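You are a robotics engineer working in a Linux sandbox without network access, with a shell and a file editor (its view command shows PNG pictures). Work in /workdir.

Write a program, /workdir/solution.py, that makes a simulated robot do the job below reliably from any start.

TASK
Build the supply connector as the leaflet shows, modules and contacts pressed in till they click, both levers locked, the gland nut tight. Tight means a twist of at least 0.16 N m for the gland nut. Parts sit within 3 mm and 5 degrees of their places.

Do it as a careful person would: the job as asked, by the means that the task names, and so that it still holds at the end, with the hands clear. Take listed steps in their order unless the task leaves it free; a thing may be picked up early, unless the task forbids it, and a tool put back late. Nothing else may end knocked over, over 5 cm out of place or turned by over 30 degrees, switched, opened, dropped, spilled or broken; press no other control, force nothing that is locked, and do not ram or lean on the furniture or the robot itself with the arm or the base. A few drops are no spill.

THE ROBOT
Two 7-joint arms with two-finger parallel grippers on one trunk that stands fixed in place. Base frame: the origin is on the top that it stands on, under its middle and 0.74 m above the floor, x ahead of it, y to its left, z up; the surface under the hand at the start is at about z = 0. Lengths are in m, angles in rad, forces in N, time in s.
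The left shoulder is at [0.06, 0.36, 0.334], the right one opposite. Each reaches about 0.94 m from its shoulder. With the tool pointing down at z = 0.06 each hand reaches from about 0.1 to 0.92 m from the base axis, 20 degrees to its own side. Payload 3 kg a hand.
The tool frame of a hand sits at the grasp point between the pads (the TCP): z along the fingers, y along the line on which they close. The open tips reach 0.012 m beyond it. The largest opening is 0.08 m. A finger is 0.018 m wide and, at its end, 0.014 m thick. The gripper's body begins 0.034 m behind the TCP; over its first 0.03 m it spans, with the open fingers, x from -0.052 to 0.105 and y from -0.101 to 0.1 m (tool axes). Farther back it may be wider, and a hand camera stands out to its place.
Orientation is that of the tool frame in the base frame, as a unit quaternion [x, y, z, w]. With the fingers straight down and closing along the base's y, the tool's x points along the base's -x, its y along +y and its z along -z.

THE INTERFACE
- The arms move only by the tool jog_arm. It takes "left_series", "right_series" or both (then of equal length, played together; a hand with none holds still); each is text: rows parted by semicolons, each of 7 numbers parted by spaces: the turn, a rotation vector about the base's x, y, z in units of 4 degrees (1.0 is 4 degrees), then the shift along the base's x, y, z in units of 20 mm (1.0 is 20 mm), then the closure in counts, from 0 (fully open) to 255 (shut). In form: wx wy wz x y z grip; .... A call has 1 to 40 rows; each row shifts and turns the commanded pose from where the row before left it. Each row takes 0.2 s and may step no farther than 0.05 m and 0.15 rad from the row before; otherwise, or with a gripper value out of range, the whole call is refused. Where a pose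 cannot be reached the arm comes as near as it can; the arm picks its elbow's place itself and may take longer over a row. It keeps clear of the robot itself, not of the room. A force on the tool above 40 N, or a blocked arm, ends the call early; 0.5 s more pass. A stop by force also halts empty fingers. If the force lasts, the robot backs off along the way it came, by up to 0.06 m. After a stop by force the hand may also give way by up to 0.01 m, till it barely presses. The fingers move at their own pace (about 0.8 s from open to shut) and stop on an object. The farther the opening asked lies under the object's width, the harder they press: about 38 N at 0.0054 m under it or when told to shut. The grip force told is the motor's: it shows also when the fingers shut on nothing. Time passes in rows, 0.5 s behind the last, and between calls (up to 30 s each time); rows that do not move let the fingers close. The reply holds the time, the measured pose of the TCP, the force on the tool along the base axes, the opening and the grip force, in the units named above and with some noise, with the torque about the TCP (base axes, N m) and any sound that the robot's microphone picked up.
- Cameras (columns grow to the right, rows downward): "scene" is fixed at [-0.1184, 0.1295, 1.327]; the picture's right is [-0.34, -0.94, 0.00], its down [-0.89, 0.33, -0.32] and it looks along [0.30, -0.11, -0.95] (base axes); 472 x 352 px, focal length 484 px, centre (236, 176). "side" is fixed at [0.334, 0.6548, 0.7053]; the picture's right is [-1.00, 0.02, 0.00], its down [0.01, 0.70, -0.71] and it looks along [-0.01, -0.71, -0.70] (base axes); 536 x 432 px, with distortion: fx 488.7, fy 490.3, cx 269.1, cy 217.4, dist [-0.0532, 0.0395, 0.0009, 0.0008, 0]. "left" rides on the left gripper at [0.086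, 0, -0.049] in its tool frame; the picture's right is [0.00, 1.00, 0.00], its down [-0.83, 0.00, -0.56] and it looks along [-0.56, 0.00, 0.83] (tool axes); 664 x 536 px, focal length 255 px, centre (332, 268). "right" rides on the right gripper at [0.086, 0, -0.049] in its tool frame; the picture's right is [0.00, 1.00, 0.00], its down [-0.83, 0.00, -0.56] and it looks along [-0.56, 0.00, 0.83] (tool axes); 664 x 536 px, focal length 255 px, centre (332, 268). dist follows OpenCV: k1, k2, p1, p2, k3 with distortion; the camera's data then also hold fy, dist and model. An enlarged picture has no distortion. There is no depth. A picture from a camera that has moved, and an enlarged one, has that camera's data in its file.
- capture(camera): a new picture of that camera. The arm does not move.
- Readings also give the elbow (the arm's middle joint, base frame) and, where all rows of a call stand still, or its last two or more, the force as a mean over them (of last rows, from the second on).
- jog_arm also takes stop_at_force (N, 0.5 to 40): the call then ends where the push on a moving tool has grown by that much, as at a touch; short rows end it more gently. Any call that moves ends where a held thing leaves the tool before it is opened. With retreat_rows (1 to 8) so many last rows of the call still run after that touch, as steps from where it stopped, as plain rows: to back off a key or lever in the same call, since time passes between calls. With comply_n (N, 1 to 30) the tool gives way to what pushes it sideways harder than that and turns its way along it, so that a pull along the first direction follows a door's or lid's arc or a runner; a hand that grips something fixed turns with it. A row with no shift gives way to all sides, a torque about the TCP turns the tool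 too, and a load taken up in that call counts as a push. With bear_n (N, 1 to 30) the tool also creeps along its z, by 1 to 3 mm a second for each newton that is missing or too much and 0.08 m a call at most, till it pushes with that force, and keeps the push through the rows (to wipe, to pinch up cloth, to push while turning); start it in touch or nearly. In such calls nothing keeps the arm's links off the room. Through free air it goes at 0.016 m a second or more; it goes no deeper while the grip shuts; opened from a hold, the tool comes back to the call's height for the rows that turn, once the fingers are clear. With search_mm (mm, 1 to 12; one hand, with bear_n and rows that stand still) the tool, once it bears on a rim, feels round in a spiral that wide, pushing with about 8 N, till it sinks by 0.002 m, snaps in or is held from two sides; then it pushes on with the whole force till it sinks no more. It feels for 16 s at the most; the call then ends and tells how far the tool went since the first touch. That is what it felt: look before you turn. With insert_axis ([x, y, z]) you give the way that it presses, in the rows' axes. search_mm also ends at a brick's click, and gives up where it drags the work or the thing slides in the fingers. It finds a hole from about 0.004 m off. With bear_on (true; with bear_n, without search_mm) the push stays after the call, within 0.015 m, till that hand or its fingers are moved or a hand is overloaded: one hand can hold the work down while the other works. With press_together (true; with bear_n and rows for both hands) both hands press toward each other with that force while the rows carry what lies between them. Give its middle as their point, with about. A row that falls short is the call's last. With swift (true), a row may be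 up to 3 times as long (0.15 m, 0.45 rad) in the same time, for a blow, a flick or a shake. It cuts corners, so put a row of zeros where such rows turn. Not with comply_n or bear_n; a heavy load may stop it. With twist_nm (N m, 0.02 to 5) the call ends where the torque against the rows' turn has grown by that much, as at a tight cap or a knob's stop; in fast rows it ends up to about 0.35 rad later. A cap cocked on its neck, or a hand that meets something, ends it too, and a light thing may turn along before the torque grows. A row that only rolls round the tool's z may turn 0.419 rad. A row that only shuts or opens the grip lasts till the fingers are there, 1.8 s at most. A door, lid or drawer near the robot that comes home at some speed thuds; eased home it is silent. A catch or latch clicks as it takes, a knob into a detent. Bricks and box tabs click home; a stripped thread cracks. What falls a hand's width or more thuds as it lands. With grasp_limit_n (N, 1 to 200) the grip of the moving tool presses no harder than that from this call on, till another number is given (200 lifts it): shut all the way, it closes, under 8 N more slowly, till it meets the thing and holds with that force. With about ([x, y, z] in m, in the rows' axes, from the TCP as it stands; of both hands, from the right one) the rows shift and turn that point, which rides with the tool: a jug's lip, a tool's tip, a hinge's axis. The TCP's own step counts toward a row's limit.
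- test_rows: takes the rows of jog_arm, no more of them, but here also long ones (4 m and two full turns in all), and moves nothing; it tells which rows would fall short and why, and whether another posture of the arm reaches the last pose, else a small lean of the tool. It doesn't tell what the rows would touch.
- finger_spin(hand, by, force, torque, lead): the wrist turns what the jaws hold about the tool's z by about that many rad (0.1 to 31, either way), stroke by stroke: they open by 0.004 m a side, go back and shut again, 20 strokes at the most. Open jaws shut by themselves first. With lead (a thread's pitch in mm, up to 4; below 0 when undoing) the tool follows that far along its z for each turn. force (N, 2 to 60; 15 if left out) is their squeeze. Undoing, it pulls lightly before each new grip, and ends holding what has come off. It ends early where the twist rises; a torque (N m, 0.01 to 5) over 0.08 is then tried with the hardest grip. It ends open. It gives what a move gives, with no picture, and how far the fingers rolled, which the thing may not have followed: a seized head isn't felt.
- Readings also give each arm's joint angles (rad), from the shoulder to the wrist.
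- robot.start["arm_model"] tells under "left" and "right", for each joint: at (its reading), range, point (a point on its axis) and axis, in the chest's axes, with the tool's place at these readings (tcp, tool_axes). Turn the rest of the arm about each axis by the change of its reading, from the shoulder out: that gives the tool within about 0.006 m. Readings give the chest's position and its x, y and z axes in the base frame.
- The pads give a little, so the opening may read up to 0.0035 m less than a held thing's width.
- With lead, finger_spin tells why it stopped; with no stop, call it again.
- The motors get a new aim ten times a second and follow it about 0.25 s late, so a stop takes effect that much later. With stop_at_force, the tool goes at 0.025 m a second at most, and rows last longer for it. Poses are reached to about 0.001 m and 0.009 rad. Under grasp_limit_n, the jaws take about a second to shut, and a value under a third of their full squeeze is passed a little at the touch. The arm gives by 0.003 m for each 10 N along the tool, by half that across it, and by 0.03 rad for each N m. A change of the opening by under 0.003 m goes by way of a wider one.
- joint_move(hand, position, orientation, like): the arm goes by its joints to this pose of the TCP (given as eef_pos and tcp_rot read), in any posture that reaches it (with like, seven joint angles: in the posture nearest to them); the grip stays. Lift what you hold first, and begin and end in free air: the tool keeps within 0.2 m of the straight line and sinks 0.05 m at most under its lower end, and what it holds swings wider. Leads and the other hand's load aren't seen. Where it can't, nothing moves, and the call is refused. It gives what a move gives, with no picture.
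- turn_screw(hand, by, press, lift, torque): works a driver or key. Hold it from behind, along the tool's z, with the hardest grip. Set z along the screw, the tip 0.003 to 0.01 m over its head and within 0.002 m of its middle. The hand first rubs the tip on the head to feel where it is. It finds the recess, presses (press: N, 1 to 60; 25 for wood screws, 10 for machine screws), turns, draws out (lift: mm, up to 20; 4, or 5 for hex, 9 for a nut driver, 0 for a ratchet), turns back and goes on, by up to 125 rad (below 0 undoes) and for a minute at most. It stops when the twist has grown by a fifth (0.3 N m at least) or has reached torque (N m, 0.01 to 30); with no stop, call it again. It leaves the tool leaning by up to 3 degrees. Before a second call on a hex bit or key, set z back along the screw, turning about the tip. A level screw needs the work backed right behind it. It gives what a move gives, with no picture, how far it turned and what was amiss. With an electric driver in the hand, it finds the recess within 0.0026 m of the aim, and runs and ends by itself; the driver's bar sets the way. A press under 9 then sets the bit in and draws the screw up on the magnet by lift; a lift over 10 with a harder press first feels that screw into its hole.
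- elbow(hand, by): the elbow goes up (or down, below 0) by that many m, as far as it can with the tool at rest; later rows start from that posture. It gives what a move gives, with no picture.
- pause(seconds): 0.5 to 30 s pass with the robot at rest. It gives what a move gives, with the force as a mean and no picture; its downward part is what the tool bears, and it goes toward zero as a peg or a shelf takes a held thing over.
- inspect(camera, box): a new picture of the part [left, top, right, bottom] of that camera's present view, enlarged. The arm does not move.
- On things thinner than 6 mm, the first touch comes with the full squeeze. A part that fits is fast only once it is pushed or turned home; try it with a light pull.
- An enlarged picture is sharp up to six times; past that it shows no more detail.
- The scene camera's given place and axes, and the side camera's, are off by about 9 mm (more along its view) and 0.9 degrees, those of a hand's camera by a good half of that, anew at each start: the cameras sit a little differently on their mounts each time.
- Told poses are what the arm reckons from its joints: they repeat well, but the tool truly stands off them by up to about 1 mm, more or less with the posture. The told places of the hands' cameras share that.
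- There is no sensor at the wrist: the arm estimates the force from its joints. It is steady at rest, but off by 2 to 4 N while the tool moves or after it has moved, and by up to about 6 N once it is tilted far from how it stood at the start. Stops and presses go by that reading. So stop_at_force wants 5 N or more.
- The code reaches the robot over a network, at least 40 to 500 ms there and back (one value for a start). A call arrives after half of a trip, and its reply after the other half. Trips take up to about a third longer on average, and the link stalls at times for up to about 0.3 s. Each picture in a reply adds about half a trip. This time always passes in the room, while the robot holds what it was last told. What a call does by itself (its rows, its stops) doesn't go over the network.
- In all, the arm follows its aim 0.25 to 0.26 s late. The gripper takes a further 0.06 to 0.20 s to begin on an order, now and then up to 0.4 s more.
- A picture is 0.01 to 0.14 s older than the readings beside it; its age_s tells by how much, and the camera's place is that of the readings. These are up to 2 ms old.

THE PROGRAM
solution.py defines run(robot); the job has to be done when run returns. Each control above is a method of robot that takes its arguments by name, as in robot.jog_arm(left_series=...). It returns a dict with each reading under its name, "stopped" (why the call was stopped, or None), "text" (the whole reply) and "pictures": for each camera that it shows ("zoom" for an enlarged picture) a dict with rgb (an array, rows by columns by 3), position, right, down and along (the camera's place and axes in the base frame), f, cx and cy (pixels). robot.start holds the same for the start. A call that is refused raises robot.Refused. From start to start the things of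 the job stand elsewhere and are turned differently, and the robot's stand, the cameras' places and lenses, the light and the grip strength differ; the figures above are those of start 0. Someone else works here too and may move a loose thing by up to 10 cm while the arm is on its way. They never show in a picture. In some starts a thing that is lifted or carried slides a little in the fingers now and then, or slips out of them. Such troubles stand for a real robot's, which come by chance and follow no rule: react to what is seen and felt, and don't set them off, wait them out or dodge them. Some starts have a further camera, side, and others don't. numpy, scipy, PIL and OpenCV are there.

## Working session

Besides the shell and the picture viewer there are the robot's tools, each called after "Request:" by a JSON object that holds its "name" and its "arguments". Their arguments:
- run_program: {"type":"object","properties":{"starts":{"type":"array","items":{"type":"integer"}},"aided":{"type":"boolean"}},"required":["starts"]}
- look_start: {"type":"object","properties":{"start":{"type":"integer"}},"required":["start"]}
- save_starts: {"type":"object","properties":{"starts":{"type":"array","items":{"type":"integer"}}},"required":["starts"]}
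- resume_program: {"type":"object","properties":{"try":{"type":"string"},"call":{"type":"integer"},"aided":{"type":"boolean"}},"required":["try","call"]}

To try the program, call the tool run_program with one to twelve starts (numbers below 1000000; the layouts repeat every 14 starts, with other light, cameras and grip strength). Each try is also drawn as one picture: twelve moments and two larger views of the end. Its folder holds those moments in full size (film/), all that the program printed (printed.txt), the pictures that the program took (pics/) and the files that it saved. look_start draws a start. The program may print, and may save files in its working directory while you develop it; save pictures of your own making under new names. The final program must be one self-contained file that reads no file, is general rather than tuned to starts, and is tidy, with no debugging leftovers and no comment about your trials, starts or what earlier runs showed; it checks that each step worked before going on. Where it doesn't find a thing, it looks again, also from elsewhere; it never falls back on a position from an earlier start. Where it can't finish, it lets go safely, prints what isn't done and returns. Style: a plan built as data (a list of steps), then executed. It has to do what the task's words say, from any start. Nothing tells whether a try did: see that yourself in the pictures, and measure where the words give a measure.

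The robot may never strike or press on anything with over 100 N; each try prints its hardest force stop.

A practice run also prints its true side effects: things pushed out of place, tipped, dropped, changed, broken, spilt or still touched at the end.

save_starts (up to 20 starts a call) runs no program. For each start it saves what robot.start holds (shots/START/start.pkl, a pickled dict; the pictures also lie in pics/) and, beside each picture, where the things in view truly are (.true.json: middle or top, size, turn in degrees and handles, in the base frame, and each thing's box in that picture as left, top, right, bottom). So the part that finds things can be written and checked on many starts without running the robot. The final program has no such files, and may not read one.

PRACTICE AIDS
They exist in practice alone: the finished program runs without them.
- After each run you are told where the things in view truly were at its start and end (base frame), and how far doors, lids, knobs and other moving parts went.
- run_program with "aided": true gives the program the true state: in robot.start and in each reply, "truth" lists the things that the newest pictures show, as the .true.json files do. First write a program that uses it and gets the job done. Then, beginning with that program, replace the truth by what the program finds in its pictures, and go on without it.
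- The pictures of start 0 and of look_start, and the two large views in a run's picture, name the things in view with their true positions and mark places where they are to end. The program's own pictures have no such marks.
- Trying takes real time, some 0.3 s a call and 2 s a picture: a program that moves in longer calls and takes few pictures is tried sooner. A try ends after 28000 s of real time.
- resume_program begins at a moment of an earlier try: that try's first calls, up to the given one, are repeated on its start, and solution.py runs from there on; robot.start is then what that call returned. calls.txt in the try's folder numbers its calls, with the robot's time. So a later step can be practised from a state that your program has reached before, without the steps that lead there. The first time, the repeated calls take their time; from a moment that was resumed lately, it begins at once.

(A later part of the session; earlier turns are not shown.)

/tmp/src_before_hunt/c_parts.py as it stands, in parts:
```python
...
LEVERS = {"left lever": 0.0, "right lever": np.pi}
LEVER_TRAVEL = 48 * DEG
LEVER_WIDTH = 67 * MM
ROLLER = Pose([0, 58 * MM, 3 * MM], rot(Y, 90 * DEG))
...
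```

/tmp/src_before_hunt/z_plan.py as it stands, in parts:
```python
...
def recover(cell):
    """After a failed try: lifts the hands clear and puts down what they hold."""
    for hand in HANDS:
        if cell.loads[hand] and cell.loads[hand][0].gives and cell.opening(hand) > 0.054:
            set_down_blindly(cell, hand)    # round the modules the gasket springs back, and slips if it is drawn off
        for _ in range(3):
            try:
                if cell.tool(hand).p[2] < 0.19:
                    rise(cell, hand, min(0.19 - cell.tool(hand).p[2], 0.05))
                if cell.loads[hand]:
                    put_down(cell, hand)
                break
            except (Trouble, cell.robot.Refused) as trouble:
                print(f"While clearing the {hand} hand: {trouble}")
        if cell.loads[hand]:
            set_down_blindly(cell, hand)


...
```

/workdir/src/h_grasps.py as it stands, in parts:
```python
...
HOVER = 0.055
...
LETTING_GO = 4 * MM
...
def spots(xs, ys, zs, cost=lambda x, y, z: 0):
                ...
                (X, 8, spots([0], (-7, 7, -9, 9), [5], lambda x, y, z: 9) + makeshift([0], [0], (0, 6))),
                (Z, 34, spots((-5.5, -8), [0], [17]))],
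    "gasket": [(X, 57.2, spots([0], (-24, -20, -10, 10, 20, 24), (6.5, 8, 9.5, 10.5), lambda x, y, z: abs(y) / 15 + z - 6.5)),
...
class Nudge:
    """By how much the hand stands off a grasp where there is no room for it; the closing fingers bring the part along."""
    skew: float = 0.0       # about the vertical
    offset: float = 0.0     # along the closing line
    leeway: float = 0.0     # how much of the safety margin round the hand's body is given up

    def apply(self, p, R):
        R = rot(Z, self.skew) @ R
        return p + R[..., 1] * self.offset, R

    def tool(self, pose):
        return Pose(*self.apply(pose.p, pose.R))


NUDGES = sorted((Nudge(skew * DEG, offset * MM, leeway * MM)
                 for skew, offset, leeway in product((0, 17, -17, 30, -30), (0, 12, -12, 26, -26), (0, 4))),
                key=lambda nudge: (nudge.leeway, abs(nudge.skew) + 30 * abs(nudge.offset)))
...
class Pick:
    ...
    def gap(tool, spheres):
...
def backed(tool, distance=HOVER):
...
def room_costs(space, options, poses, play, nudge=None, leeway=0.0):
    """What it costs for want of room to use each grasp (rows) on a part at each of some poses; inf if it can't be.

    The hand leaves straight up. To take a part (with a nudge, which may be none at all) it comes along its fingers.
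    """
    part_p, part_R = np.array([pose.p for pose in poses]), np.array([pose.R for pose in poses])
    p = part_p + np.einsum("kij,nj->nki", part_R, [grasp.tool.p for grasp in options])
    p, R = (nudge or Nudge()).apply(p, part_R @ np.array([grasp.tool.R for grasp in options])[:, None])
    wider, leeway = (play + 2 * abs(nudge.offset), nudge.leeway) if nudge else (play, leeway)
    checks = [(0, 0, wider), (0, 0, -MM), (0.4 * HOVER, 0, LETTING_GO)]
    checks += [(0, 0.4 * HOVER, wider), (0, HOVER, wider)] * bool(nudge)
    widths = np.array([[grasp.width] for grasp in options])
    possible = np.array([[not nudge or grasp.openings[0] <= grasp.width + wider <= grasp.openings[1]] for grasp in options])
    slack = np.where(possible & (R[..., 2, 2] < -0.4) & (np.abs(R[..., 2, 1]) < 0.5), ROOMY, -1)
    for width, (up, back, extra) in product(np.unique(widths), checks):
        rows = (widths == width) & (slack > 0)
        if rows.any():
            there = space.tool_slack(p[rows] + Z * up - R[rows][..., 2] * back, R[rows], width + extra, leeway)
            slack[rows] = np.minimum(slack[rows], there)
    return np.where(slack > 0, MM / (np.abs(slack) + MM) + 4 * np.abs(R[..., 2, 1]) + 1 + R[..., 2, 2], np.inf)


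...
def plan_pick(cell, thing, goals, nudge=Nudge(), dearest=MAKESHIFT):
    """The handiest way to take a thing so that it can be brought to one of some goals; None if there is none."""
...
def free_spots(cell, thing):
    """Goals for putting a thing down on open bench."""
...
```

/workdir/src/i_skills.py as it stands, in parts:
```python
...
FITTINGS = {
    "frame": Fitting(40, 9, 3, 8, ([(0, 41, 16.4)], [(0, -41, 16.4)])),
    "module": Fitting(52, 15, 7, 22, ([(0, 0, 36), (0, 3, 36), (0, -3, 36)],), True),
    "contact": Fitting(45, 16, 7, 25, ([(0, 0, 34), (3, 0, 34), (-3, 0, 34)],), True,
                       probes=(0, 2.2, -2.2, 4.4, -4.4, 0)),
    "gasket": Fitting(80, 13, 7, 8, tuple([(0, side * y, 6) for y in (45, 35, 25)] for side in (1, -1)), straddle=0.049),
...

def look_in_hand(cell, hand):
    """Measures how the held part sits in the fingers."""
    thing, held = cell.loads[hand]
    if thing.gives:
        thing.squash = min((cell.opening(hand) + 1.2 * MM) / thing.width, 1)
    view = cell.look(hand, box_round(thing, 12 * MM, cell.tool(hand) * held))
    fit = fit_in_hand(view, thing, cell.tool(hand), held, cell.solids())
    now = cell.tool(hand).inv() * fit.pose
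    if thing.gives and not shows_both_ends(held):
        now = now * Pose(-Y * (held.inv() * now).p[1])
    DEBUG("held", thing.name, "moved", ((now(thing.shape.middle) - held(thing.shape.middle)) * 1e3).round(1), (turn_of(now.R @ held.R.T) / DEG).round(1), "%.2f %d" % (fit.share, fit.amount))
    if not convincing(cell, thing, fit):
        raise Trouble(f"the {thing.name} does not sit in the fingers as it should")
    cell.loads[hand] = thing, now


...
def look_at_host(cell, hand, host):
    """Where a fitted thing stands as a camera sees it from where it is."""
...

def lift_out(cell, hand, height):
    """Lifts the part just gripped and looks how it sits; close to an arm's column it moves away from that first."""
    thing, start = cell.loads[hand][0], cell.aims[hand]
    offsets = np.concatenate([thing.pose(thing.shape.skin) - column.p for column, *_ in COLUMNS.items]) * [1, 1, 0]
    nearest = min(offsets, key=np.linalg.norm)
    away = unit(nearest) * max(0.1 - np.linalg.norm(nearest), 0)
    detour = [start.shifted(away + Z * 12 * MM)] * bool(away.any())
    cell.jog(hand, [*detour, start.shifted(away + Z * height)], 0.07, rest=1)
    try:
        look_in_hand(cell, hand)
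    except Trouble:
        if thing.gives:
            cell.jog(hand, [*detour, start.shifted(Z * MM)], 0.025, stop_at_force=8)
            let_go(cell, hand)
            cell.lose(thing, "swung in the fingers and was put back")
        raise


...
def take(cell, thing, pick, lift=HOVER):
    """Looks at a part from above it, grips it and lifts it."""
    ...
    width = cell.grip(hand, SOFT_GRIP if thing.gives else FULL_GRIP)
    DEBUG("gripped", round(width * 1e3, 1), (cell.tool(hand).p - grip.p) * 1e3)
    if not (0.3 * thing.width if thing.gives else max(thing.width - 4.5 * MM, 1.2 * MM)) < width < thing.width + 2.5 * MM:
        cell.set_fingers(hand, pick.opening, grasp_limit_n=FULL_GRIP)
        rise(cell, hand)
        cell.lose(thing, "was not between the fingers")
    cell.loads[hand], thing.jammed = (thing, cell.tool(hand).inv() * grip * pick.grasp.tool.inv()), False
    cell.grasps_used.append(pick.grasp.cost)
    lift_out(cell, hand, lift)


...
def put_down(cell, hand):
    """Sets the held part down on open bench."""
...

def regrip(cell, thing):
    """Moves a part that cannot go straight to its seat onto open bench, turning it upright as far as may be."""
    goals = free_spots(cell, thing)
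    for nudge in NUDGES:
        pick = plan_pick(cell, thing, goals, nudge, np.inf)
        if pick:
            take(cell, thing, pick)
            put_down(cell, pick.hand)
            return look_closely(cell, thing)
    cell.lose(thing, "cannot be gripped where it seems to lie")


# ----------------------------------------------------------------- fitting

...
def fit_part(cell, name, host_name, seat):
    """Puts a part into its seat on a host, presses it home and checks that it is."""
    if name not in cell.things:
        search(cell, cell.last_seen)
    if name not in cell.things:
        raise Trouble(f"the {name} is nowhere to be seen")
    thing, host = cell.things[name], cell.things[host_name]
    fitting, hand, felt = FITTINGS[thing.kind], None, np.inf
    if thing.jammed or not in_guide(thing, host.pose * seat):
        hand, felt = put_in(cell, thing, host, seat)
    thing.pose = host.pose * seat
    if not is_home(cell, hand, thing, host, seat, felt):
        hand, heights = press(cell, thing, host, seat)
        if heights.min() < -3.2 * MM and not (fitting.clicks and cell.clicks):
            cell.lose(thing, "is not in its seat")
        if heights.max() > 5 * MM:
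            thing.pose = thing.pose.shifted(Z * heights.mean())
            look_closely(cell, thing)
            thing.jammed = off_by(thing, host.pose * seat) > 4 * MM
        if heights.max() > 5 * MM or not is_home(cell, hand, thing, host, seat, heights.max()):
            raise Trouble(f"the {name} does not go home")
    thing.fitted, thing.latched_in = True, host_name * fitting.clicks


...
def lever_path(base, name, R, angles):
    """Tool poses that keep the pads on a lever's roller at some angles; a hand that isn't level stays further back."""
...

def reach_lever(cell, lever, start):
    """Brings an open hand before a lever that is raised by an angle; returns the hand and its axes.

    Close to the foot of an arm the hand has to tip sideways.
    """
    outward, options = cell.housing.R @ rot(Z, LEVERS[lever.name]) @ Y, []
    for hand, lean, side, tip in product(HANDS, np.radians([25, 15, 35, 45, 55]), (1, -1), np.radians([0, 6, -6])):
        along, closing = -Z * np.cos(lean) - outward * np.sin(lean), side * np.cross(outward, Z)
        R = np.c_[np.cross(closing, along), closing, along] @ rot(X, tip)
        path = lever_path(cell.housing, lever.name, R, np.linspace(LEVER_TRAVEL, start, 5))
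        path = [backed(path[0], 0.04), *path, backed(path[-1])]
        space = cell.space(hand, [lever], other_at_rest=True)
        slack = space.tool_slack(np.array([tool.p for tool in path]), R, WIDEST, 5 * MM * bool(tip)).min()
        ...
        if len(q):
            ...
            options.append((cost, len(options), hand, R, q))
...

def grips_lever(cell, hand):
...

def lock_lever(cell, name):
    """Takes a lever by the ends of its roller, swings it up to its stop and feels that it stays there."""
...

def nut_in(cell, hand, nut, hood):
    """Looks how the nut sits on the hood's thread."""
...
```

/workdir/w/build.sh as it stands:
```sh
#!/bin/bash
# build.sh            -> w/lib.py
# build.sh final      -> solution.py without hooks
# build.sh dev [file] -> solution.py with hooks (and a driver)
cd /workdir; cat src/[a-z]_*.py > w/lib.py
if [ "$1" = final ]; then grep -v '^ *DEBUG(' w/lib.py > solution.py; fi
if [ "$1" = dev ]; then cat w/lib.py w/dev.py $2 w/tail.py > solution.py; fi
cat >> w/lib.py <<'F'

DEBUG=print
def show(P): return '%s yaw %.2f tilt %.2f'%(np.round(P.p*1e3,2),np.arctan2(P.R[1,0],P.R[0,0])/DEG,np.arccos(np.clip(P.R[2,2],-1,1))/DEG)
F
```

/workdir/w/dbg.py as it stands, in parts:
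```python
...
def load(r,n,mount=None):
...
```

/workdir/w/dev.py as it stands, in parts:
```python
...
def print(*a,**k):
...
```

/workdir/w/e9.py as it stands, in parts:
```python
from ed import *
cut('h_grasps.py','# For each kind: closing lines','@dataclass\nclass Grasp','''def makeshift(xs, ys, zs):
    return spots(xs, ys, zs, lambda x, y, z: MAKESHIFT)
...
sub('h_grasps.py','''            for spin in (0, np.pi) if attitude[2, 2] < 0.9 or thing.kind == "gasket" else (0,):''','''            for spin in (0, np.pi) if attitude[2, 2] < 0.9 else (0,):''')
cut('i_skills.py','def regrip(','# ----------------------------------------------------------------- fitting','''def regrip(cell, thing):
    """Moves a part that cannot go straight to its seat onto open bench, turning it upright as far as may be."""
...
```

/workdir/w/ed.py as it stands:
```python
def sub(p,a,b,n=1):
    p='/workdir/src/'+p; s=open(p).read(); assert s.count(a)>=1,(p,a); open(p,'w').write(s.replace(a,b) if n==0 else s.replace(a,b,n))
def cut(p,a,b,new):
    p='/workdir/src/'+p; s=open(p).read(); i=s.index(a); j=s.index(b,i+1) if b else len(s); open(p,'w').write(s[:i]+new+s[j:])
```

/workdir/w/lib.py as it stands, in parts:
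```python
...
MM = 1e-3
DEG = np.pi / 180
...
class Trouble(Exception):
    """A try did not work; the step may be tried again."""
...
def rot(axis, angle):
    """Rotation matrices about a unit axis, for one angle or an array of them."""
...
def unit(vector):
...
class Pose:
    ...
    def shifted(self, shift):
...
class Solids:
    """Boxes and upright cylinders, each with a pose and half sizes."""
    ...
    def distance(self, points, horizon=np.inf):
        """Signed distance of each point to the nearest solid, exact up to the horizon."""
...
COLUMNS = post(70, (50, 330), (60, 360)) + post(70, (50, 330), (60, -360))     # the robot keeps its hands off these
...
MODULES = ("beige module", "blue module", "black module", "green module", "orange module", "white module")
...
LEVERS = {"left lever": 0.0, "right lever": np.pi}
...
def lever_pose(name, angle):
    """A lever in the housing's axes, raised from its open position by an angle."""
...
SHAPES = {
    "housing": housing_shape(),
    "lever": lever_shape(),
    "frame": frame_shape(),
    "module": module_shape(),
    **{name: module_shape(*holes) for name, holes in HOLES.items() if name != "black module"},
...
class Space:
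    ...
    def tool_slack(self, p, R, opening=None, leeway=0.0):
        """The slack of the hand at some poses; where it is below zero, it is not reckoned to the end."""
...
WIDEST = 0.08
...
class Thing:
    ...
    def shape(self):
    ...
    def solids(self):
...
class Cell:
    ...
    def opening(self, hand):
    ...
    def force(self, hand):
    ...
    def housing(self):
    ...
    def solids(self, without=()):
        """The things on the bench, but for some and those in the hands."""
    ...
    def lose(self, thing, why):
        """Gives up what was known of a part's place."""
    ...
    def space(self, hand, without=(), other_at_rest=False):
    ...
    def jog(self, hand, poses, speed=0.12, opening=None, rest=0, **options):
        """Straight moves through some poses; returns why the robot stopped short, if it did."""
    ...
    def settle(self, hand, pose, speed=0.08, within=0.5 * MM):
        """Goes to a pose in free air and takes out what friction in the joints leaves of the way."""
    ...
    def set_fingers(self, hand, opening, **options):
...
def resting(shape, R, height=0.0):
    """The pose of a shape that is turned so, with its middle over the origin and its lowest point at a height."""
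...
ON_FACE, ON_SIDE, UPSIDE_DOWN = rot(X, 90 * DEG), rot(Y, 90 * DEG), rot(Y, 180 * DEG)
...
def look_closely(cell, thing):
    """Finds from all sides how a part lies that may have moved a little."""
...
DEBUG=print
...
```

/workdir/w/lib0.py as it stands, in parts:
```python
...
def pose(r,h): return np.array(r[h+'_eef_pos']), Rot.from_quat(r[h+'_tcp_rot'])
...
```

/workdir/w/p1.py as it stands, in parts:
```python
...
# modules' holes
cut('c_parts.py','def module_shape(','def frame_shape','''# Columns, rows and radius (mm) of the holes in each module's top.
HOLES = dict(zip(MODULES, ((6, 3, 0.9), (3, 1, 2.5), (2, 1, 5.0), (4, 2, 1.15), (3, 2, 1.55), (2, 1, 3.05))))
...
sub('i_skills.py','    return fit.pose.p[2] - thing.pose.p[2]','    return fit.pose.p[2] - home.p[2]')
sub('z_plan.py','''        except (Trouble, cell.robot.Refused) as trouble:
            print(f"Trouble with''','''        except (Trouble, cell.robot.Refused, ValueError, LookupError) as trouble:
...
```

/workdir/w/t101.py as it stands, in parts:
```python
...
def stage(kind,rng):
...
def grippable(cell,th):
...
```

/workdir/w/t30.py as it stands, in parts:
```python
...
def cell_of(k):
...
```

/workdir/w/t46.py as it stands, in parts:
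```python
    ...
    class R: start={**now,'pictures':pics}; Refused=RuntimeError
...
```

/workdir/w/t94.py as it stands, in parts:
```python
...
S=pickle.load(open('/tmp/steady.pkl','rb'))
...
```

```bash
cd /workdir/w; cat > t103.py <<'E'
from t101 import *
def loop(kind,rng):
    T=stage(kind,rng); S=sum((t.solids() for t in T.values()),Solids()); sh=SHAPES[kind]; H=T['housing'].pose
    atts={'module':[ON_SIDE,np.eye(3),UPSIDE_DOWN],'contact':[ON_FACE]}[kind]; att=atts[rng.integers(len(atts))]
    pts=np.concatenate([np.linspace(a,b,8) for a,b in sh.edges])
    while True:
        P=resting(sh,rot(Z,rng.uniform(0,7))@att); xy=H.p+[rng.uniform(-.03,.03),rng.choice([-1,1])*rng.uniform(.085,.115),0]
        P=P.shifted(xy-P(sh.middle)*[1,1,0]+Z*.0103)
        if S.distance(P(pts),.01).min()>0: return T,P
kind=sys.argv[1]; cell=cell_of(2); out=[]; t=time.time()
for i in range(int(sys.argv[2])):
    T,P=loop(kind,np.random.default_rng(i)); cell.things=T; th=T['x']=Thing('x',kind,P)
    k=grippable(cell,th); out.append(k)
    print(i,'nudge',k,'at',((th.middle-cell.housing.p)*1e3).round(),'axis',P.R[:,2].round(1),'up',P.R[2].round(),'mods',sum(n in T for n in MODULES),'%ds'%(time.time()-t),flush=True)
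E
(timeout 450 python t103.py module 24 > /tmp/m.txt 2>&1 & timeout 450 python t103.py contact 16 > /tmp/c.txt 2>&1; wait); cat /tmp/m.txt /tmp/c.txt | cut -c1-100
```

```text
0 nudge 0 at [ 23. -96.  29.] axis [0. 0. 1.] up [0. 0. 1.] mods 5 6s
1 nudge 0 at [-21. 110.  29.] axis [0. 0. 1.] up [0. 0. 1.] mods 2 7s
2 nudge 3 at [10. 98. 25.] axis [-1.   0.1  0. ] up [-1.  0.  0.] mods 5 10s
3 nudge 3 at [-17. 106.  25.] axis [ 0.2 -1.   0. ] up [-1.  0.  0.] mods 4 14s
4 nudge None at [  3. -99.  28.] axis [ 0. -0. -1.] up [-0.  0. -1.] mods 4 62s
5 nudge 0 at [ 30. -92.  28.] axis [ 0.  0. -1.] up [-0.  0. -1.] mods 4 63s
6 nudge 6 at [  5. -98.  29.] axis [0. 0. 1.] up [0. 0. 1.] mods 2 73s
7 nudge 0 at [ 27. 112.  29.] axis [0. 0. 1.] up [0. 0. 1.] mods 5 73s
8 nudge 0 at [ -18. -109.   25.] axis [0.3 1.  0. ] up [-1.  0.  0.] mods 4 73s
9 nudge 0 at [  20. -114.   28.] axis [ 0.  0. -1.] up [-0.  0. -1.] mods 2 74s
10 nudge 0 at [ 27. -95.  28.] axis [-0.  0. -1.] up [-0.  0. -1.] mods 4 74s
11 nudge 0 at [  18. -111.   25.] axis [-0.1  1.   0. ] up [-1.  0.  0.] mods 0 74s
12 nudge 0 at [ 21. 101.  25.] axis [ 1. -0.  0.] up [-1.  0.  0.] mods 3 74s
13 nudge 0 at [  -4. -110.   28.] axis [ 0.  0. -1.] up [-0.  0. -1.] mods 5 75s
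14 nudge 0 at [-16. 114.  28.] axis [-0. -0. -1.] up [-0.  0. -1.] mods 0 75s
15 nudge 1 at [  -7. -101.   28.] axis [ 0. -0. -1.] up [-0.  0. -1.] mods 5 78s
16 nudge 0 at [-21. 114.  29.] axis [0. 0. 1.] up [0. 0. 1.] mods 3 78s
17 nudge 6 at [   4. -101.   28.] axis [ 0.  0. -1.] up [-0.  0. -1.] mods 4 90s
18 nudge 0 at [ -13. -114.   29.] axis [0. 0. 1.] up [0. 0. 1.] mods 5 91s
19 nudge 0 at [ -26. -110.   29.] axis [0. 0. 1.] up [0. 0. 1.] mods 3 91s
20 nudge 0 at [-23. -97.  25.] axis [-1.  -0.1  0. ] up [-1.  0.  0.] mods 5 91s
21 nudge 0 at [ -17. -111.   28.] axis [ 0.  0. -1.] up [-0.  0. -1.] mods 1 92s
22 nudge 0 at [ 21. 110.  29.] axis [0. 0. 1.] up [0. 0. 1.] mods 4 92s
23 nudge 0 at [ -23. -107.   28.] axis [-0. -0. -1.] up [-0.  0. -1.] mods 0 92s
0 nudge None at [  3. 109.  16.] axis [-0.9 -0.4  0. ] up [0. 1. 0.] mods 6 212s
1 nudge None at [  -5. -110.   16.] axis [0.8 0.6 0. ] up [0. 1. 0.] mods 6 391s
```

```bash
cd /workdir/w; cp -r ../src /tmp/src_064; python - <<'E'
from ed import *
sub('h_grasps.py','''    leeway: float = 0.0     # how much of the safety margin round the hand's body is given up
''','''    leeway: float = 0.0     # how much of the safety margin round the hand's body is given up
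    sidle: float = 0.0      # how far the hand then draws back on the level before it rises
''')
sub('h_grasps.py','''    def tool(self, pose):
        return Pose(*self.apply(pose.p, pose.R))
''','''    def tool(self, pose):
        return Pose(*self.apply(pose.p, pose.R))

    def way_out(self, R):
        return unit(R[..., 2] * [-1, -1, 0]) * self.sidle
''')
cut('h_grasps.py','''    The hand leaves straight up. To take''','''    widths = np.array([[grasp.width]''','''    The hand leaves upwards. To take a part (with a nudge, which may be none at all) it comes along its fingers.
    """
    part_p, part_R = np.array([pose.p for pose in poses]), np.array([pose.R for pose in poses])
    p = part_p + np.einsum("kij,nj->nki", part_R, [grasp.tool.p for grasp in options])
    p, R = (nudge or Nudge()).apply(p, part_R @ np.array([grasp.tool.R for grasp in options])[:, None])
    wider, leeway = (play + 2 * abs(nudge.offset), nudge.leeway) if nudge else (play, leeway)
    out = p + (nudge or Nudge()).way_out(R)
    checks = [(p, wider), (p, -MM), (out + Z * 0.4 * HOVER, LETTING_GO)]
    if nudge:
        checks += [(p - R[..., 2] * back, wider) for back in (0.4 * HOVER, HOVER)] + [(out, 0)] * bool(nudge.sidle)
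''')
sub('h_grasps.py','''    for width, (up, back, extra) in product(np.unique(widths), checks):
        rows = (widths == width) & (slack > 0)
        if rows.any():
            there = space.tool_slack(p[rows] + Z * up - R[rows][..., 2] * back, R[rows], width + extra, leeway)
            slack[rows] = np.minimum(slack[rows], there)
''','''    for width, (places, extra) in product(np.unique(widths), checks):
        rows = (widths == width) & (slack > 0)
        if rows.any():
            slack[rows] = np.minimum(slack[rows], space.tool_slack(places[rows], R[rows], width + extra, leeway))
''')
E
./build.sh; cat > t104.py <<'E'
from t46 import *
import time
lib.DEBUG=lambda *a:None
v=dbg.load('065_start152',98); cell=cell_of(12); cell.things=dict(v.things); H=cell.housing
def test(kind,P,ang):
    th=cell.things['x']=Thing('x',kind,P); goals=free_spots(cell,th); t=time.time()
    for n in LEVERS: cell.things[n].pose=H*lever_pose(n,ang*DEG)
    for nd in NUDGES[:10]:
        pk=plan_pick(cell,th,goals,replace(nd,sidle=.04),np.inf)
        if pk: break
    T=pk and pk.nudge.tool(pk.pose*pk.grasp.tool)
    print(kind,((th.middle-H.p)*1e3).round(),ang,pk and (pk.hand,round(pk.nudge.skew/DEG),pk.nudge.offset,pk.grasp.width,round(pk.opening,3),T.R[:,2].round(2),((T.p-H.p)*1e3).round()),'%ds'%(time.time()-t),flush=True)
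def at(kind,att,yaw,x,y):
    P=resting(SHAPES[kind],rot(Z,yaw*DEG)@att); return P.shifted(H.p+[x*MM,y*MM,.0102]-P(SHAPES[kind].middle)*[1,1,0])
for ang in (34,):
  for a in [('module',ON_SIDE,2,-7,96),('module',ON_SIDE,-10,5,-97),('module',UPSIDE_DOWN,0,3,-99),('contact',ON_FACE,60,3,104),('contact',ON_FACE,90,-3,-92),('contact',ON_FACE,10,-13,102)]:
    test(a[0],at(*a),ang)
E
timeout 550 python t104.py
```

```text
module [-7. 96. 25.] 34 ('left', 0, 0.0, 0.036000000000000004, np.float64(0.052), array([ 0.03, -0.77, -0.64]), array([ -8., 104.,  27.])) 4s
module [  5. -97.  25.] 34 ('left', 17, 0.0, 0.036000000000000004, np.float64(0.052), array([-0.09,  0.7 , -0.71]), array([   2., -110.,   28.])) 2s
module [  3. -99.  28.] 34 ('right', 0, 0.012, 0.03, np.float64(0.07), array([ 0.  ,  0.57, -0.82]), array([  15., -112.,   31.])) 6s
contact [  3. 104.  16.] 34 None 34s
contact [ -3. -92.  16.] 34 None 33s
contact [-13. 102.  16.] 34 ('right', 0, 0.0, 0.008, np.float64(0.024), array([ 0.09, -0.49, -0.87]), array([-15., 116.,  28.])) 6s
```

```bash
cd /workdir/w; python - <<'E'
from ed import *
sub('h_grasps.py','''(Z, 34, spots((-5.5, -8), [0], [17]))],''','''(Z, 34, spots((-5.5, -8), (0, -6, 6), [17], lambda x, y, z: abs(y) / 3))],''')
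cut('i_skills.py','def lift_out(','    try:\n        look_in_hand(cell, hand)\n    except Trouble:\n        if thing.gives','''def lift_out(cell, hand, height, nudge):
    """Lifts the part just gripped and looks how it sits; close to an arm's column it moves away from that first."""
    thing, start = cell.loads[hand][0], cell.aims[hand]
    offsets = np.concatenate([thing.pose(thing.shape.skin) - column.p for column, *_ in COLUMNS.items]) * [1, 1, 0]
    nearest = min(offsets, key=np.linalg.norm)
    away = unit(nearest) * max(0.1 - np.linalg.norm(nearest), 0)
    detour = [start.shifted(away + Z * 12 * MM)] * bool(away.any())
    if nudge.sidle:
        start = start.shifted(nudge.way_out(start.R))
        if cell.jog(hand, [start.shifted(Z * 3 * MM)], 0.025, stop_at_force=15):
            raise Trouble(f"the {thing.name} does not come out")
    cell.jog(hand, [*detour, start.shifted(away + Z * height)], 0.07, rest=1)
''')
sub('i_skills.py','lift_out(cell, hand, lift)','lift_out(cell, hand, lift, pick.nudge)')
cut('i_skills.py','def regrip(','# ----------------------------------------------------------------- fitting','''def any_pick(cell, thing, goals, nudges):
    return next(filter(None, (plan_pick(cell, thing, goals, nudge, np.inf) for nudge in nudges)), None)


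def pick_under_lever(cell, thing, goals):
    """For a part that is caught in the bow of an open lever: sets the lever ajar if the part can then be drawn out."""
    for lever in (cell.things[name] for name in LEVERS if not hood_is_on(cell)):
        is_open, ajar = (replace(lever, pose=cell.housing * lever_pose(lever.name, angle)) for angle in (0, LEVER_AJAR))
        if is_open.solids().distance(thing.pose(thing.shape.skin)).min() < 0.015:
            cell.things[lever.name] = ajar
            pick = any_pick(cell, thing, goals, [replace(nudge, sidle=0.04) for nudge in NUDGES[:15]])
            cell.things[lever.name] = lever
            if pick:
                set_lever(cell, lever, LEVER_AJAR)
                return pick
    return None


def regrip(cell, thing):
    """Moves a part that cannot go straight to its seat onto open bench, turning it upright as far as may be."""
    goals = free_spots(cell, thing)
    pick = (any_pick(cell, thing, goals, NUDGES[:5]) or pick_under_lever(cell, thing, goals)
            or any_pick(cell, thing, goals, NUDGES[5:]))
    if not pick:
        cell.lose(thing, "cannot be gripped where it seems to lie")
    take(cell, thing, pick)
    put_down(cell, pick.hand)
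    look_closely(cell, thing)


''')
sub('i_skills.py','''    thing.fitted, thing.latched_in = True, host_name * fitting.clicks
''','''    thing.fitted, thing.latched_in = True, host_name * fitting.clicks
''')
sub('i_skills.py','''        regrip(cell, thing)
    if not pick:
''','''        regrip(cell, thing)
        open_levers(cell)
    if not pick:
''')
sub('i_skills.py','''    fitting, hand, felt = FITTINGS[thing.kind], None, np.inf
''','''    fitting, hand, felt = FITTINGS[thing.kind], None, np.inf
    open_levers(cell)
''')
sub('i_skills.py','''def reach_lever(cell, lever, start):
    """Brings an open hand before a lever that is raised by an angle; returns the hand and its axes.
''','''def reach_lever(cell, lever, start, end):
    """Brings an open hand before a lever that is to be swung between two angles; returns the hand and its axes.
''')
sub('i_skills.py','np.linspace(LEVER_TRAVEL, start, 5))','np.linspace(end, start, 5))')
cut('i_skills.py','def lock_lever(','def nut_in(','''def swing_lever(cell, lever, start, end):
    """Takes a lever by the ends of its roller and swings it from one angle to another, or to a stop before that.

    Returns the angle that it is felt to stay at, and whether it has met a stop.
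    """
    hand, R = reach_lever(cell, lever, start, min(end, LEVER_TRAVEL))
    base = look_at_host(cell, hand, cell.things["housing"])
    angles = np.linspace(start, end, round(abs(end - start) / (4 * DEG)) + 1)
    path, outcome = lever_path(base, lever.name, R, angles), None
    cell.settle(hand, backed(path[0], 0.035))
    cell.jog(hand, [path[0]], 0.025, rest=2, stop_at_force=8)
    if cell.tool(hand).gap(path[0])[0] < 4 * MM and grips_lever(cell, hand):
        unloaded = cell.force(hand)
        stopped = (cell.jog(hand, path[:-4], 0.025, stop_at_force=30)
                   or cell.jog(hand, path[-4:], 0.008, rest=2, stop_at_force=20))
        angle = min(angles[np.argmin([cell.tool(hand).gap(tool)[0] for tool in path])], LEVER_TRAVEL)
        at_stop = stopped or np.linalg.norm(cell.force(hand) - unloaded) > 10
        DEBUG("swung", ((cell.tool(hand).p - path[-3].p) * 1e3).round(1), cell.force(hand), cell.opening(hand), angle / DEG, at_stop)
        lever.pose, cell.aims[hand] = cell.housing * lever_pose(lever.name, angle), cell.tool(hand)
        cell.set_fingers(hand, WIDEST)
        outcome = (angle, at_stop) if grips_lever(cell, hand) else None
    cell.set_fingers(hand, WIDEST)
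    cell.jog(hand, [backed(cell.tool(hand), 0.04)], 0.06, rest=2)
    if not outcome:
        raise Trouble(f"the {lever.name} is not where it should be")
    return outcome


def set_lever(cell, lever, angle):
    raised = lever.pose.gap(cell.housing * lever_pose(lever.name, 0))[1]
    if abs(raised - angle) > 3 * DEG and abs(swing_lever(cell, lever, raised, angle)[0] - angle) > 3 * DEG:
        raise Trouble(f"the {lever.name} sticks")


def hood_is_on(cell):
    return "hood" in cell.things and cell.things["hood"].fitted


def open_levers(cell):
    if not hood_is_on(cell):
        for name in LEVERS:
            set_lever(cell, cell.things[name], 0)


def lock_lever(cell, name):
    """Swings a lever up to its stop and feels that it stays there."""
    start = (0, 1, 0, 0.5)[cell.tries % 4] * LEVER_TRAVEL
    angle, at_stop = swing_lever(cell, cell.things[name], start, LEVER_TRAVEL + 8 * DEG)
    if not at_stop or angle < LEVER_TRAVEL - 6 * DEG:
        raise Trouble(f"the {name} is not locked")


''')
sub('c_parts.py','''LEVER_TRAVEL = 48 * DEG
''','''LEVER_TRAVEL, LEVER_AJAR = 48 * DEG, 34 * DEG
''')
E
./build.sh; timeout 300 python t104.py; cat mkr.py; cat r.py
```

```text
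module [-7. 96. 25.] 34 ('left', 0, 0.0, 0.036000000000000004, np.float64(0.052), array([ 0.03, -0.77, -0.64]), array([ -8., 104.,  27.])) 6s
module [  5. -97.  25.] 34 ('left', 17, 0.0, 0.036000000000000004, np.float64(0.052), array([-0.09,  0.7 , -0.71]), array([   2., -110.,   28.])) 4s
module [  3. -99.  28.] 34 ('right', 0, 0.012, 0.03, np.float64(0.07), array([ 0.  ,  0.57, -0.82]), array([  15., -112.,   31.])) 11s
contact [  3. 104.  16.] 34 ('right', 30, 0.0, 0.034, np.float64(0.05), array([-0.  , -0.71, -0.71]), array([  4., 108.,  28.])) 31s
contact [ -3. -92.  16.] 34 None 36s
contact [-13. 102.  16.] 34 ('right', 0, 0.0, 0.008, np.float64(0.024), array([ 0.09, -0.49, -0.87]), array([-15., 116.,  28.])) 6s
"mkr.py RUN:TAG:END ... -> driver that resumes whichever state fits"
import sys,glob,pickle
rows=[]
for a in sys.argv[1:]:
    r,tag,end=a.split(':'); d=sorted(glob.glob(f'/workdir/runs/{r}*'))[-1]; p=f'{d}/s{tag}.pkl'
    s=pickle.load(open(p,'rb')); rows.append((p,int(tag.split('_')[0]),int(end),s[3]['left_joint angles']+s[3]['right_joint angles'],s[3]['clock'])); print(d.split('/')[-1],'call',s[1])
open('/workdir/w/r.py','w').write(f'''ROWS={rows!r}
def run(robot):
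    p,a,b,q,t=min(ROWS,key=lambda r:abs(r[4]-robot.start['clock']))
    execute(restore(robot,p), PLAN[a:b])
''')
ROWS=[('/workdir/runs/048_start86/s8_1.pkl', 8, 9, [0.005, -0.454, -0.003, 1.606, -0.003, 0.995, 0.0, 0.492, -0.396, 0.569, 2.794, 0.117, 1.094, -0.766], 308.9), ('/workdir/runs/057_start56/s5_1.pkl', 5, 6, [0.372, -0.312, 0.428, 2.8, 0.094, 0.777, -0.733, -0.003, -0.449, 0.002, 1.597, 0.007, 1.004, -0.005], 138.0), ('/workdir/runs/057_start57/s10_1.pkl', 10, 11, [0.553, 0.23, 0.438, 2.14, -0.215, 1.169, 0.733, -0.019, -0.45, 0.012, 1.599, 0.01, 1.004, -0.005], 1015.6), ('/workdir/runs/057_start58/s6_1.pkl', 6, 7, [0.002, -0.45, 0.0, 1.6, 0.0, 1.0, -0.003, 2.403, -0.37, -1.011, 2.84, 2.299, -0.258, -2.887], 238.3), ('/workdir/runs/050_start88/s14_1.pkl', 14, 15, [0.002, -0.45, 0.0, 1.6, -0.007, 1.0, 0.005, 0.012, -0.033, -0.639, 2.491, -2.866, -0.492, 0.382], 574.5)]
def run(robot):
    p,a,b,q,t=min(ROWS,key=lambda r:abs(r[4]-robot.start['clock']))
    execute(restore(robot,p), PLAN[a:b])
```

```bash
cd /workdir/w; python mkr.py 065_start152:7_1:8 065_start142:12_1:13; ./build.sh dev w/r.py
```

```text
065_start152 call 256
065_start142 call 934
```

Request:
{"name": "resume_program", "arguments": {"try": "065_start152", "call": 256, "aided": true}}

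```text
start 152: the program ran to its end; ended at 715 s after 158 calls; force stops 2, the hardest at 45 N; side effects: none; picture: runs/066_start152/film.png
truly, at the start (base frame, m): module frame middle [0.399, -0.016, 0.009], turned 137.0 degrees; red gasket middle [0.197, -0.343, 0.013], turned -93.0 degrees; connector hood middle [0.374, -0.474, 0.04], turned 140.0 degrees; blue gland plug middle [0.253, -0.586, 0.012], turned 18.0 degrees; beige signal module middle [0.456, 0.159, 0.018], turned -37.0 degrees; blue air module middle [0.284, 0.396, 0.018], turned -19.0 degrees; black power module middle [0.296, 0.175, 0.022], turned 128.0 degrees; green data module middle [0.427, 0.088, 0.018], turned -110.0 degrees; orange motor module middle [0.241, 0.208, 0.022], turned 52.0 degrees; white coax module middle [0.057, 0.163, 0.018], turned 90.0 degrees; power contact middle [0.163, -0.008, 0.017], turned 91.0 degrees; power contact middle [0.32, -0.22, 0.017], turned 148.0 degrees; gland nut middle [0.329, -0.346, 0.013], turned 21.0 degrees; connector leaflet middle [0.607, -0.102, 0.133], turned -95.0 degrees
truly, at the end (base frame, m): module frame middle [0.255, -0.077, 0.049], turned -90.0 degrees; red gasket middle [0.197, -0.343, 0.013], turned -93.0 degrees; connector hood middle [0.374, -0.474, 0.04], turned 140.0 degrees; blue gland plug middle [0.253, -0.586, 0.012], turned 18.0 degrees; beige signal module middle [0.255, -0.029, 0.061], turned -90.0 degrees; blue air module middle [0.46, 0.199, 0.015], turned -60.0 degrees; black power module middle [0.296, 0.175, 0.022], turned 128.0 degrees; green data module middle [0.427, 0.088, 0.018], turned -110.0 degrees; orange motor module middle [0.241, 0.208, 0.022], turned 52.0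 degrees; white coax module middle [0.057, 0.163, 0.018], turned 90.0 degrees; power contact middle [0.163, -0.008, 0.017], turned 91.0 degrees; power contact middle [0.32, -0.22, 0.017], turned 148.0 degrees; gland nut middle [0.329, -0.346, 0.013], turned 21.0 degrees
truly, parts that move: left locking lever turns from 0 (shut) to 48 (open) degrees: 48 at the start, -0 to 48 on the way, -0 at the end; right locking lever turns from 0 (shut) to 48 (open) degrees: 48 at the start, 48 to 48 on the way, 48 at the end
Trouble with the blue module in the frame: the left lever sticks
Trouble with the blue module in the frame: list index out of range
Trouble with the blue module in the frame: the right arm was stopped: stopped (right hand): the force on the tool passed its limit at 45 N (the readin
Trouble with the blue module in the frame: the left lever is not where it should be
Trouble with the blue module in the frame: the left lever is not where it should be
Trouble with the blue module in the frame: the left lever is not where it should be
Trouble with the blue module in the frame: the left lever is not where it should be
Not done: the blue module in the frame
```

```bash
cd /workdir/w; grep -a -v "^pick blue module None\|^     view\|inspect\|^  cand" ../runs/066_start152/calls.log | awk '/examined/,0' | sed 's/the commanded pose.*//; s/_series//; s/ q \[.*drift/ drift/; s/np.float64//' | cut -c1-200 | head -90
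```

```text
    examined 4 level [230.11  15.25  25.2 ] yaw -168.77 tilt 90.00 0.60 askew [230.23  15.24  24.96] yaw -168.73 tilt 89.51 0.58 314
  tint [-0.7   0.65 -0.33] [0.15 0.84 0.81 1.6  0.84]
  round blue module [0.42 0.39] [0.15 0.15]
FOUND blue module [230.2   15.25  25.2 ] yaw -168.75 tilt 90.00 0.60
pick blue module ('left', '[ 2.25 -8.18 18.  ] yaw 40.00 tilt 90.00', 52, (18.8), Nudge(skew=0.0, offset=0.0, leeway=0.0, sidle=0.04))
lever right [ 0.0004 -0.4226 -0.9063] [-1.     -0.0009  0.    ] [(1.2), np.float64(1.4), np.float64(1.6), np.float64(1.6), np.float64(1.7), np.float64(1.8), np.float64(1.9), np.float64(2.4), np.float6
282 t=473.3 joint_move left {} p [593.4 105.6 478.1] F [-0.6, 0.0, 0.7] open 33.3 g 0.0 drift 0.05 
283 t=474.7 joint_move left {} p [533.3 358.8 847.3] F [-1.5, -2.7, -0.3] open 33.3 g 0.0 drift 0.00 
284 t=476.9 jog_arm right {'right': 1, 'grasp_limit_n': 200} p [ 535.1 -360.4  846.9] F [-0.6, 0.7, -1.1] open 79.7 g 0.1  
285 t=478.0 joint_move right {} p [ 620.5 -196.7  636.7] F [-0.3, 0.3, -0.1] open 79.7 g 0.1 drift 0.06 
286 t=479.9 joint_move right {} p [583.  -46.4 419.2] F [-0.7, 0.1, -1.1] open 79.7 g 0.0 drift 0.08 
287 t=481.5 joint_move right {} p [253.7  61.5  78.8] F [0.4, -0.5, 0.1] open 79.7 g 0.0 drift 0.01 
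host housing [254.3  -79.99   0.71] yaw 0.09 tilt 0.00 moved [-0.  -0.3  0.7] 0.60 461
289 t=484.0 jog_arm right {'right': 5} p [254.4  54.   61.8] F [0.7, -0.7, 0.4] open 79.7 g 0.0  
290 t=486.4 jog_arm right {'right': 9, 'stop_at_force': 8} p [254.3  39.9  30.3] F [-0.2, -0.6, 0.7] open 79.7 g 0.0  
291 t=487.9 jog_arm right {'right': 1} p [254.7  39.8  30.3] F [0.2, -0.5, 2.0] open 66.9 g 23.0  
292 t=489.5 jog_arm right {'right': 5, 'stop_at_force': 30} p [254.8  36.3  45.8] F [0.5, 1.6, -2.9] open 66.9 g 22.9  
293 t=492.9 jog_arm right {'right': 14, 'stop_at_force': 20} p [254.6  28.4  60.3] F [0.0, 0.2, -4.0] open 66.9 g 22.9  
swung [ 0.5 -4.1  5.7] [ 0.   0.2 -4. ] 0.0669 34.0 False
294 t=494.3 jog_arm right {'right': 1} p [254.6  28.5  60.3] F [-0.4, 0.6, 0.4] open 80.0 g 0.0  
295 t=495.8 jog_arm right {'right': 1} p [254.6  28.5  60.2] F [-0.7, 0.4, 0.5] open 66.9 g 23.0  
296 t=496.8 jog_arm right {'right': 1} p [254.6  28.5  60.2] F [-0.3, 0.4, 0.4] open 80.0 g 0.1  
297 t=498.5 jog_arm right {'right': 6} p [254.1  45.1  98.4] F [0.3, -0.8, 1.3] open 80.0 g 0.1  
298 t=500.0 joint_move right {} p [573.4 -52.9 427.7] F [-0.1, 0.3, -0.5] open 80.0 g 0.1 drift 0.06 
299 t=501.3 joint_move right {} p [ 613.3 -199.4  641.2] F [-0.6, -0.8, -0.5] open 80.0 g 0.0 drift 0.04 
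300 t=503.2 joint_move right {} p [ 535.9 -359.1  846.6] F [0.6, 0.3, -1.2] open 80.0 g 0.1 drift 0.00 
301 t=504.9 jog_arm left {'left': 1, 'grasp_limit_n': 200} p [534.5 360.1 846.9] F [-0.4, -2.9, -0.4] open 52.5 g 0.1  
302 t=507.5 joint_move left {} p [561.7 357.9 437.6] F [-0.2, -1.0, 0.0] open 52.5 g 0.2 drift 0.02 
303 t=509.6 joint_move left {} p [441.1 170.6 190.7] F [-0.5, -1.4, 1.7] open 52.5 g 0.0 drift 0.02 
304 t=511.8 joint_move left {} p [246.   66.7  62.3] F [-1.5, -2.6, 0.7] open 52.5 g 0.1 drift 0.05 
loose blue module [229.66  15.23  26.78] yaw -168.73 tilt 90.00 moved [-0.5 -0.   1.6] 0.81 33
306 t=513.3 jog_arm left {'left': 4} p [246.   53.8  53.8] F [-2.2, -1.9, 2.4] open 52.5 g 0.0  
307 t=515.9 jog_arm left {'left': 10, 'stop_at_force': 8} p [247.5  24.   28.7] F [-1.3, -0.9, 0.7] open 52.5 g 0.0  
308 t=517.4 jog_arm left {'left': 1, 'grasp_limit_n': 200} p [247.6  24.   28.7] F [-1.6, -1.3, 0.7] open 35.5 g 23.4  
gripped 35.5 [ 0.2941 -0.1588 -0.3281]
309 t=519.8 jog_arm left {'left': 9, 'stop_at_force': 15} p [246.   63.7  31.8] F [-0.5, -4.4, 0.1] open 35.5 g 22.7  
310 t=521.4 jog_arm left {'left': 5} p [245.6  63.4  83.4] F [-0.3, -1.6, -1.2] open 35.5 g 23.2  
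held blue module moved [-2.  -0.5  0.6] [ 0.2 -0.3  0.3] 0.74 85
312 t=538.0 joint_move left {} p [456.6 206.1  73.7] F [-0.6, -2.2, 0.9] open 35.5 g 23.3 drift 0.01 
held blue module moved [-0.   0.   0.1] [ 0.1  0.2 -0. ] 0.74 85
314 t=539.8 jog_arm left {'left': 3} p [456.  206.   38.8] F [-0.8, -1.5, 1.2] open 35.5 g 22.8  
315 t=542.5 jog_arm left {'left': 9, 'stop_at_force': 6} p [455.7 206.1  18.6] F [-0.9, -1.9, 1.5] open 35.5 g 23.8  stopped in row 9 (left hand): the force on the tool changed by as much as was asked
316 t=543.8 pause right {'seconds': 0.8} p [ 535.8 -359.1  846.6] F [-1.0, -0.1, -1.5] open 80.0 g 0.0  
317 t=545.0 jog_arm left {'left': 1, 'grasp_limit_n': 200} p [455.8 206.1  18.6] F [-1.1, -1.9, 1.0] open 40.6 g 0.0  
318 t=546.6 jog_arm left {'left': 5} p [455.7 206.4  74.3] F [-1.8, -2.2, 0.2] open 40.6 g 0.1  
319 t=549.3 joint_move left {} p [504.5 340.9 144.1] F [-0.8, -2.0, 1.0] open 40.6 g 0.0 drift 0.05 
321 t=551.5 joint_move left {} p [473.  352.9 124. ] F [-1.1, -1.5, 1.6] open 40.6 g 0.1 drift 0.03 
322 t=553.4 joint_move left {} p [447.1 370.8 110.3] F [0.6, -1.6, 0.8] open 40.6 g 0.1 drift 0.01 
324 t=555.8 joint_move left {} p [391.7 249.2 105.6] F [-2.3, -1.9, -0.4] open 40.6 g 0.0 drift 0.03 
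325 t=557.8 joint_move left {} p [427.9  72.3 160.5] F [0.6, 0.0, -0.4] open 40.6 g 0.0 drift 0.00 
327 t=560.2 joint_move left {} p [445.4  52.7 144.8] F [-1.3, 2.0, -0.1] open 40.6 g 0.0 drift 0.05 
328 t=562.3 joint_move left {} p [449.9  35.6 121.3] F [-1.9, 0.1, 1.0] open 40.6 g 0.1 drift 0.02 
    examined 4 level [443.81 189.98  15.2 ] yaw -175.33 tilt 90.00 0.68 askew [443.85 189.96  15.08] yaw -175.29 tilt 89.70 0.67 378
  round blue module [0.6  0.36] [0.23 0.06]
lever right [ 0.0004 -0.4226 -0.9063] [-1.     -0.0009  0.    ] [(1.2), np.float64(1.4), np.float64(1.5), np.float64(1.6), np.float64(1.7), np.float64(1.8), np.float64(1.8), np.float64(1.9), np.float6
330 t=568.2 joint_move left {} p [ 435.  -164.7  353. ] F [-0.5, -1.5, -1.0] open 40.6 g 0.1 drift 0.01 
331 t=569.6 joint_move left {} p [600.2  74.8 603.6] F [0.7, -2.2, -0.8] open 40.6 g 0.0 drift 0.09 
332 t=571.0 joint_move left {} p [534.1 360.5 848.1] F [1.3, -0.3, -1.4] open 40.6 g 0.1 drift 0.01 
333 t=572.6 jog_arm right {'right': 1, 'grasp_limit_n': 200} p [ 534.7 -360.1  847.4] F [-0.1, 0.4, -1.4] open 80.0 g 0.0  
334 t=574.8 joint_move right {} p [567.3 -47.2 442.7] F [-0.1, -0.4, -0.2] open 80.0 g 0.0 drift 0.04 
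335 t=576.2 joint_move right {} p [253.9  50.6 111.2] F [0.4, -0.3, 1.3] open 80.0 g 0.2 drift 0.01 
host housing [254.17 -79.84   0.42] yaw 0.04 tilt 0.00 moved [-0.2 -0.1  0.4] 0.69 450
337 t=578.8 jog_arm right {'right': 5} p [254.1  42.8  92.8] F [0.6, -0.2, 0.0] open 80.0 g 0.0  
338 t=581.1 jog_arm right {'right': 9, 'stop_at_force': 8} p [253.9  28.4  61.6] F [0.3, -0.4, 0.5] open 80.0 g 0.0  
339 t=582.8 jog_arm right {'right': 1} p [254.6  28.4  61.4] F [0.0, -0.5, 0.5] open 66.9 g 22.9  
340 t=584.6 jog_arm right {'right': 6, 'stop_at_force': 30} p [254.6  36.7  45.6] F [0.3, -2.1, 3.1] open 66.9 g 23.1  
341 t=588.0 jog_arm right {'right': 14, 'stop_at_force': 20} p [254.5  39.7  31.9] F [-0.7, -2.7, 7.4] open 66.9 g 22.4  
swung [ 0.4  1.  -5.3] [-0.7 -2.7  7.4] 0.0669 3.7777777777777795 False
342 t=589.4 jog_arm right {'right': 1} p [254.5  39.7  31.9] F [0.2, -0.4, 1.4] open 80.0 g 0.0  
343 t=590.6 jog_arm right {'right': 1} p [254.5  39.7  31.8] F [0.5, -0.5, 2.5] open 66.9 g 23.1  
344 t=591.5 jog_arm right {'right': 1} p [254.5  39.7  31.8] F [0.1, -0.4, 1.4] open 80.0 g 0.0  
345 t=593.3 jog_arm right {'right': 6} p [254.   57.4  65.3] F [0.0, -0.8, -0.1] open 80.0 g 0.0  

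Trouble with the blue module in the frame: the left lever sticks
346 t=594.9 jog_arm right {'right': 5} p [253.6  57.2 115.8] F [0.1, -1.0, 1.1] open 80.0 g 0.1  
STATE 7_1 call 346
===== the blue module in the frame 1 step 7 cpu 43 rss 321
lever right [ 0.0004 -0.4226 -0.9063] [-1.     -0.0009  0.    ] [(1.2), np.float64(1.4), np.float64(1.5), np.float64(1.6), np.float64(1.7), np.float64(1.8), np.float64(1.9), np.float64(2.1), np.float6
347 t=598.0 jog_arm right {'right': 1, 'grasp_limit_n': 200} p [253.6  57.1 115.7] F [0.4, -1.3, 1.5] open 80.0 g 0.1  
348 t=599.0 joint_move right {} p [254.1  62.6  82.2] F [0.5, 0.0, 1.0] open 80.0 g 0.1 drift 0.01 
host housing [254.29 -80.1    0.38] yaw 0.02 tilt 0.00 moved [-0.  -0.4  0.4] 0.67 458
350 t=600.8 jog_arm right {'right': 5} p [254.7  53.5  65. ] F [0.8, 0.0, 1.0] open 80.0 g 0.0  
351 t=602.1 jog_arm right {'right': 4} p [254.7  53.6  65. ] F [0.8, 0.0, 0.8] open 80.0 g 0.0  
352 t=603.5 jog_arm right {'right': 4} p [253.7  54.5  64.9] F [1.0, -0.4, 1.0] open 80.0 g 0.1  
353 t=606.1 jog_arm right {'right': 10, 'stop_at_force': 8} p [254.7  38.8  33.1] F [-0.3, 0.0, 0.6] open 80.0 g 0.1  
354 t=607.6 jog_arm right {'right': 1} p [254.4  38.9  33.1] F [-1.1, -0.2, 0.6] open 66.9 g 23.0  
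355 t=609.4 jog_arm right {'right': 6, 'stop_at_force': 20} p [254.4  38.9  33.1] F [-2.5, -5.1, 13.3] open 66.9 g 22.9  
BUG Traceback (most recent call last):
  File "solution.py", line 2802, in carry_out
    step.action(cell, *step.arguments)
```

```bash
cd /workdir/w; python - <<'E'
from ed import *
sub('i_skills.py','''    hand, R = reach_lever(cell, lever, start, min(end, LEVER_TRAVEL))
''','''    hand, R = reach_lever(cell, lever, start, np.clip(end, 0, LEVER_TRAVEL))
''')
sub('i_skills.py','''        angle = min(angles[np.argmin([cell.tool(hand).gap(tool)[0] for tool in path])], LEVER_TRAVEL)
''','''        angle = np.clip(angles[np.argmin([cell.tool(hand).gap(tool)[0] for tool in path])], 0, LEVER_TRAVEL)
''')
sub('i_skills.py','cell.tool(hand).p - path[-3].p','cell.tool(hand).p - path[-1].p')
cut('i_skills.py','def set_lever(','def hood_is_on(','''def set_lever(cell, lever, angle):
    """Swings a lever to an angle short of locking; the hand goes a little further to make up for friction."""
    raised = lever.pose.gap(cell.housing * lever_pose(lever.name, 0))[1]
    if abs(raised - angle) > 6 * DEG:
        reached, _ = swing_lever(cell, lever, raised, angle + np.copysign(2 * DEG, angle - raised))
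        if abs(reached - angle) > 6 * DEG:
            raise Trouble(f"the {lever.name} sticks")


''')
sub('z_plan.py','''            try:
                if cell.tool(hand).p[2] < 0.19:
''','''            try:
                if not cell.loads[hand] and cell.opening(hand) > cell.openings[hand] + LETTING_GO:
                    cell.set_fingers(hand, cell.opening(hand) + 2 * LETTING_GO)
                if cell.tool(hand).p[2] < 0.19:
''')
E
./build.sh; ./build.sh dev w/r.py
```

```text
(no output)
```

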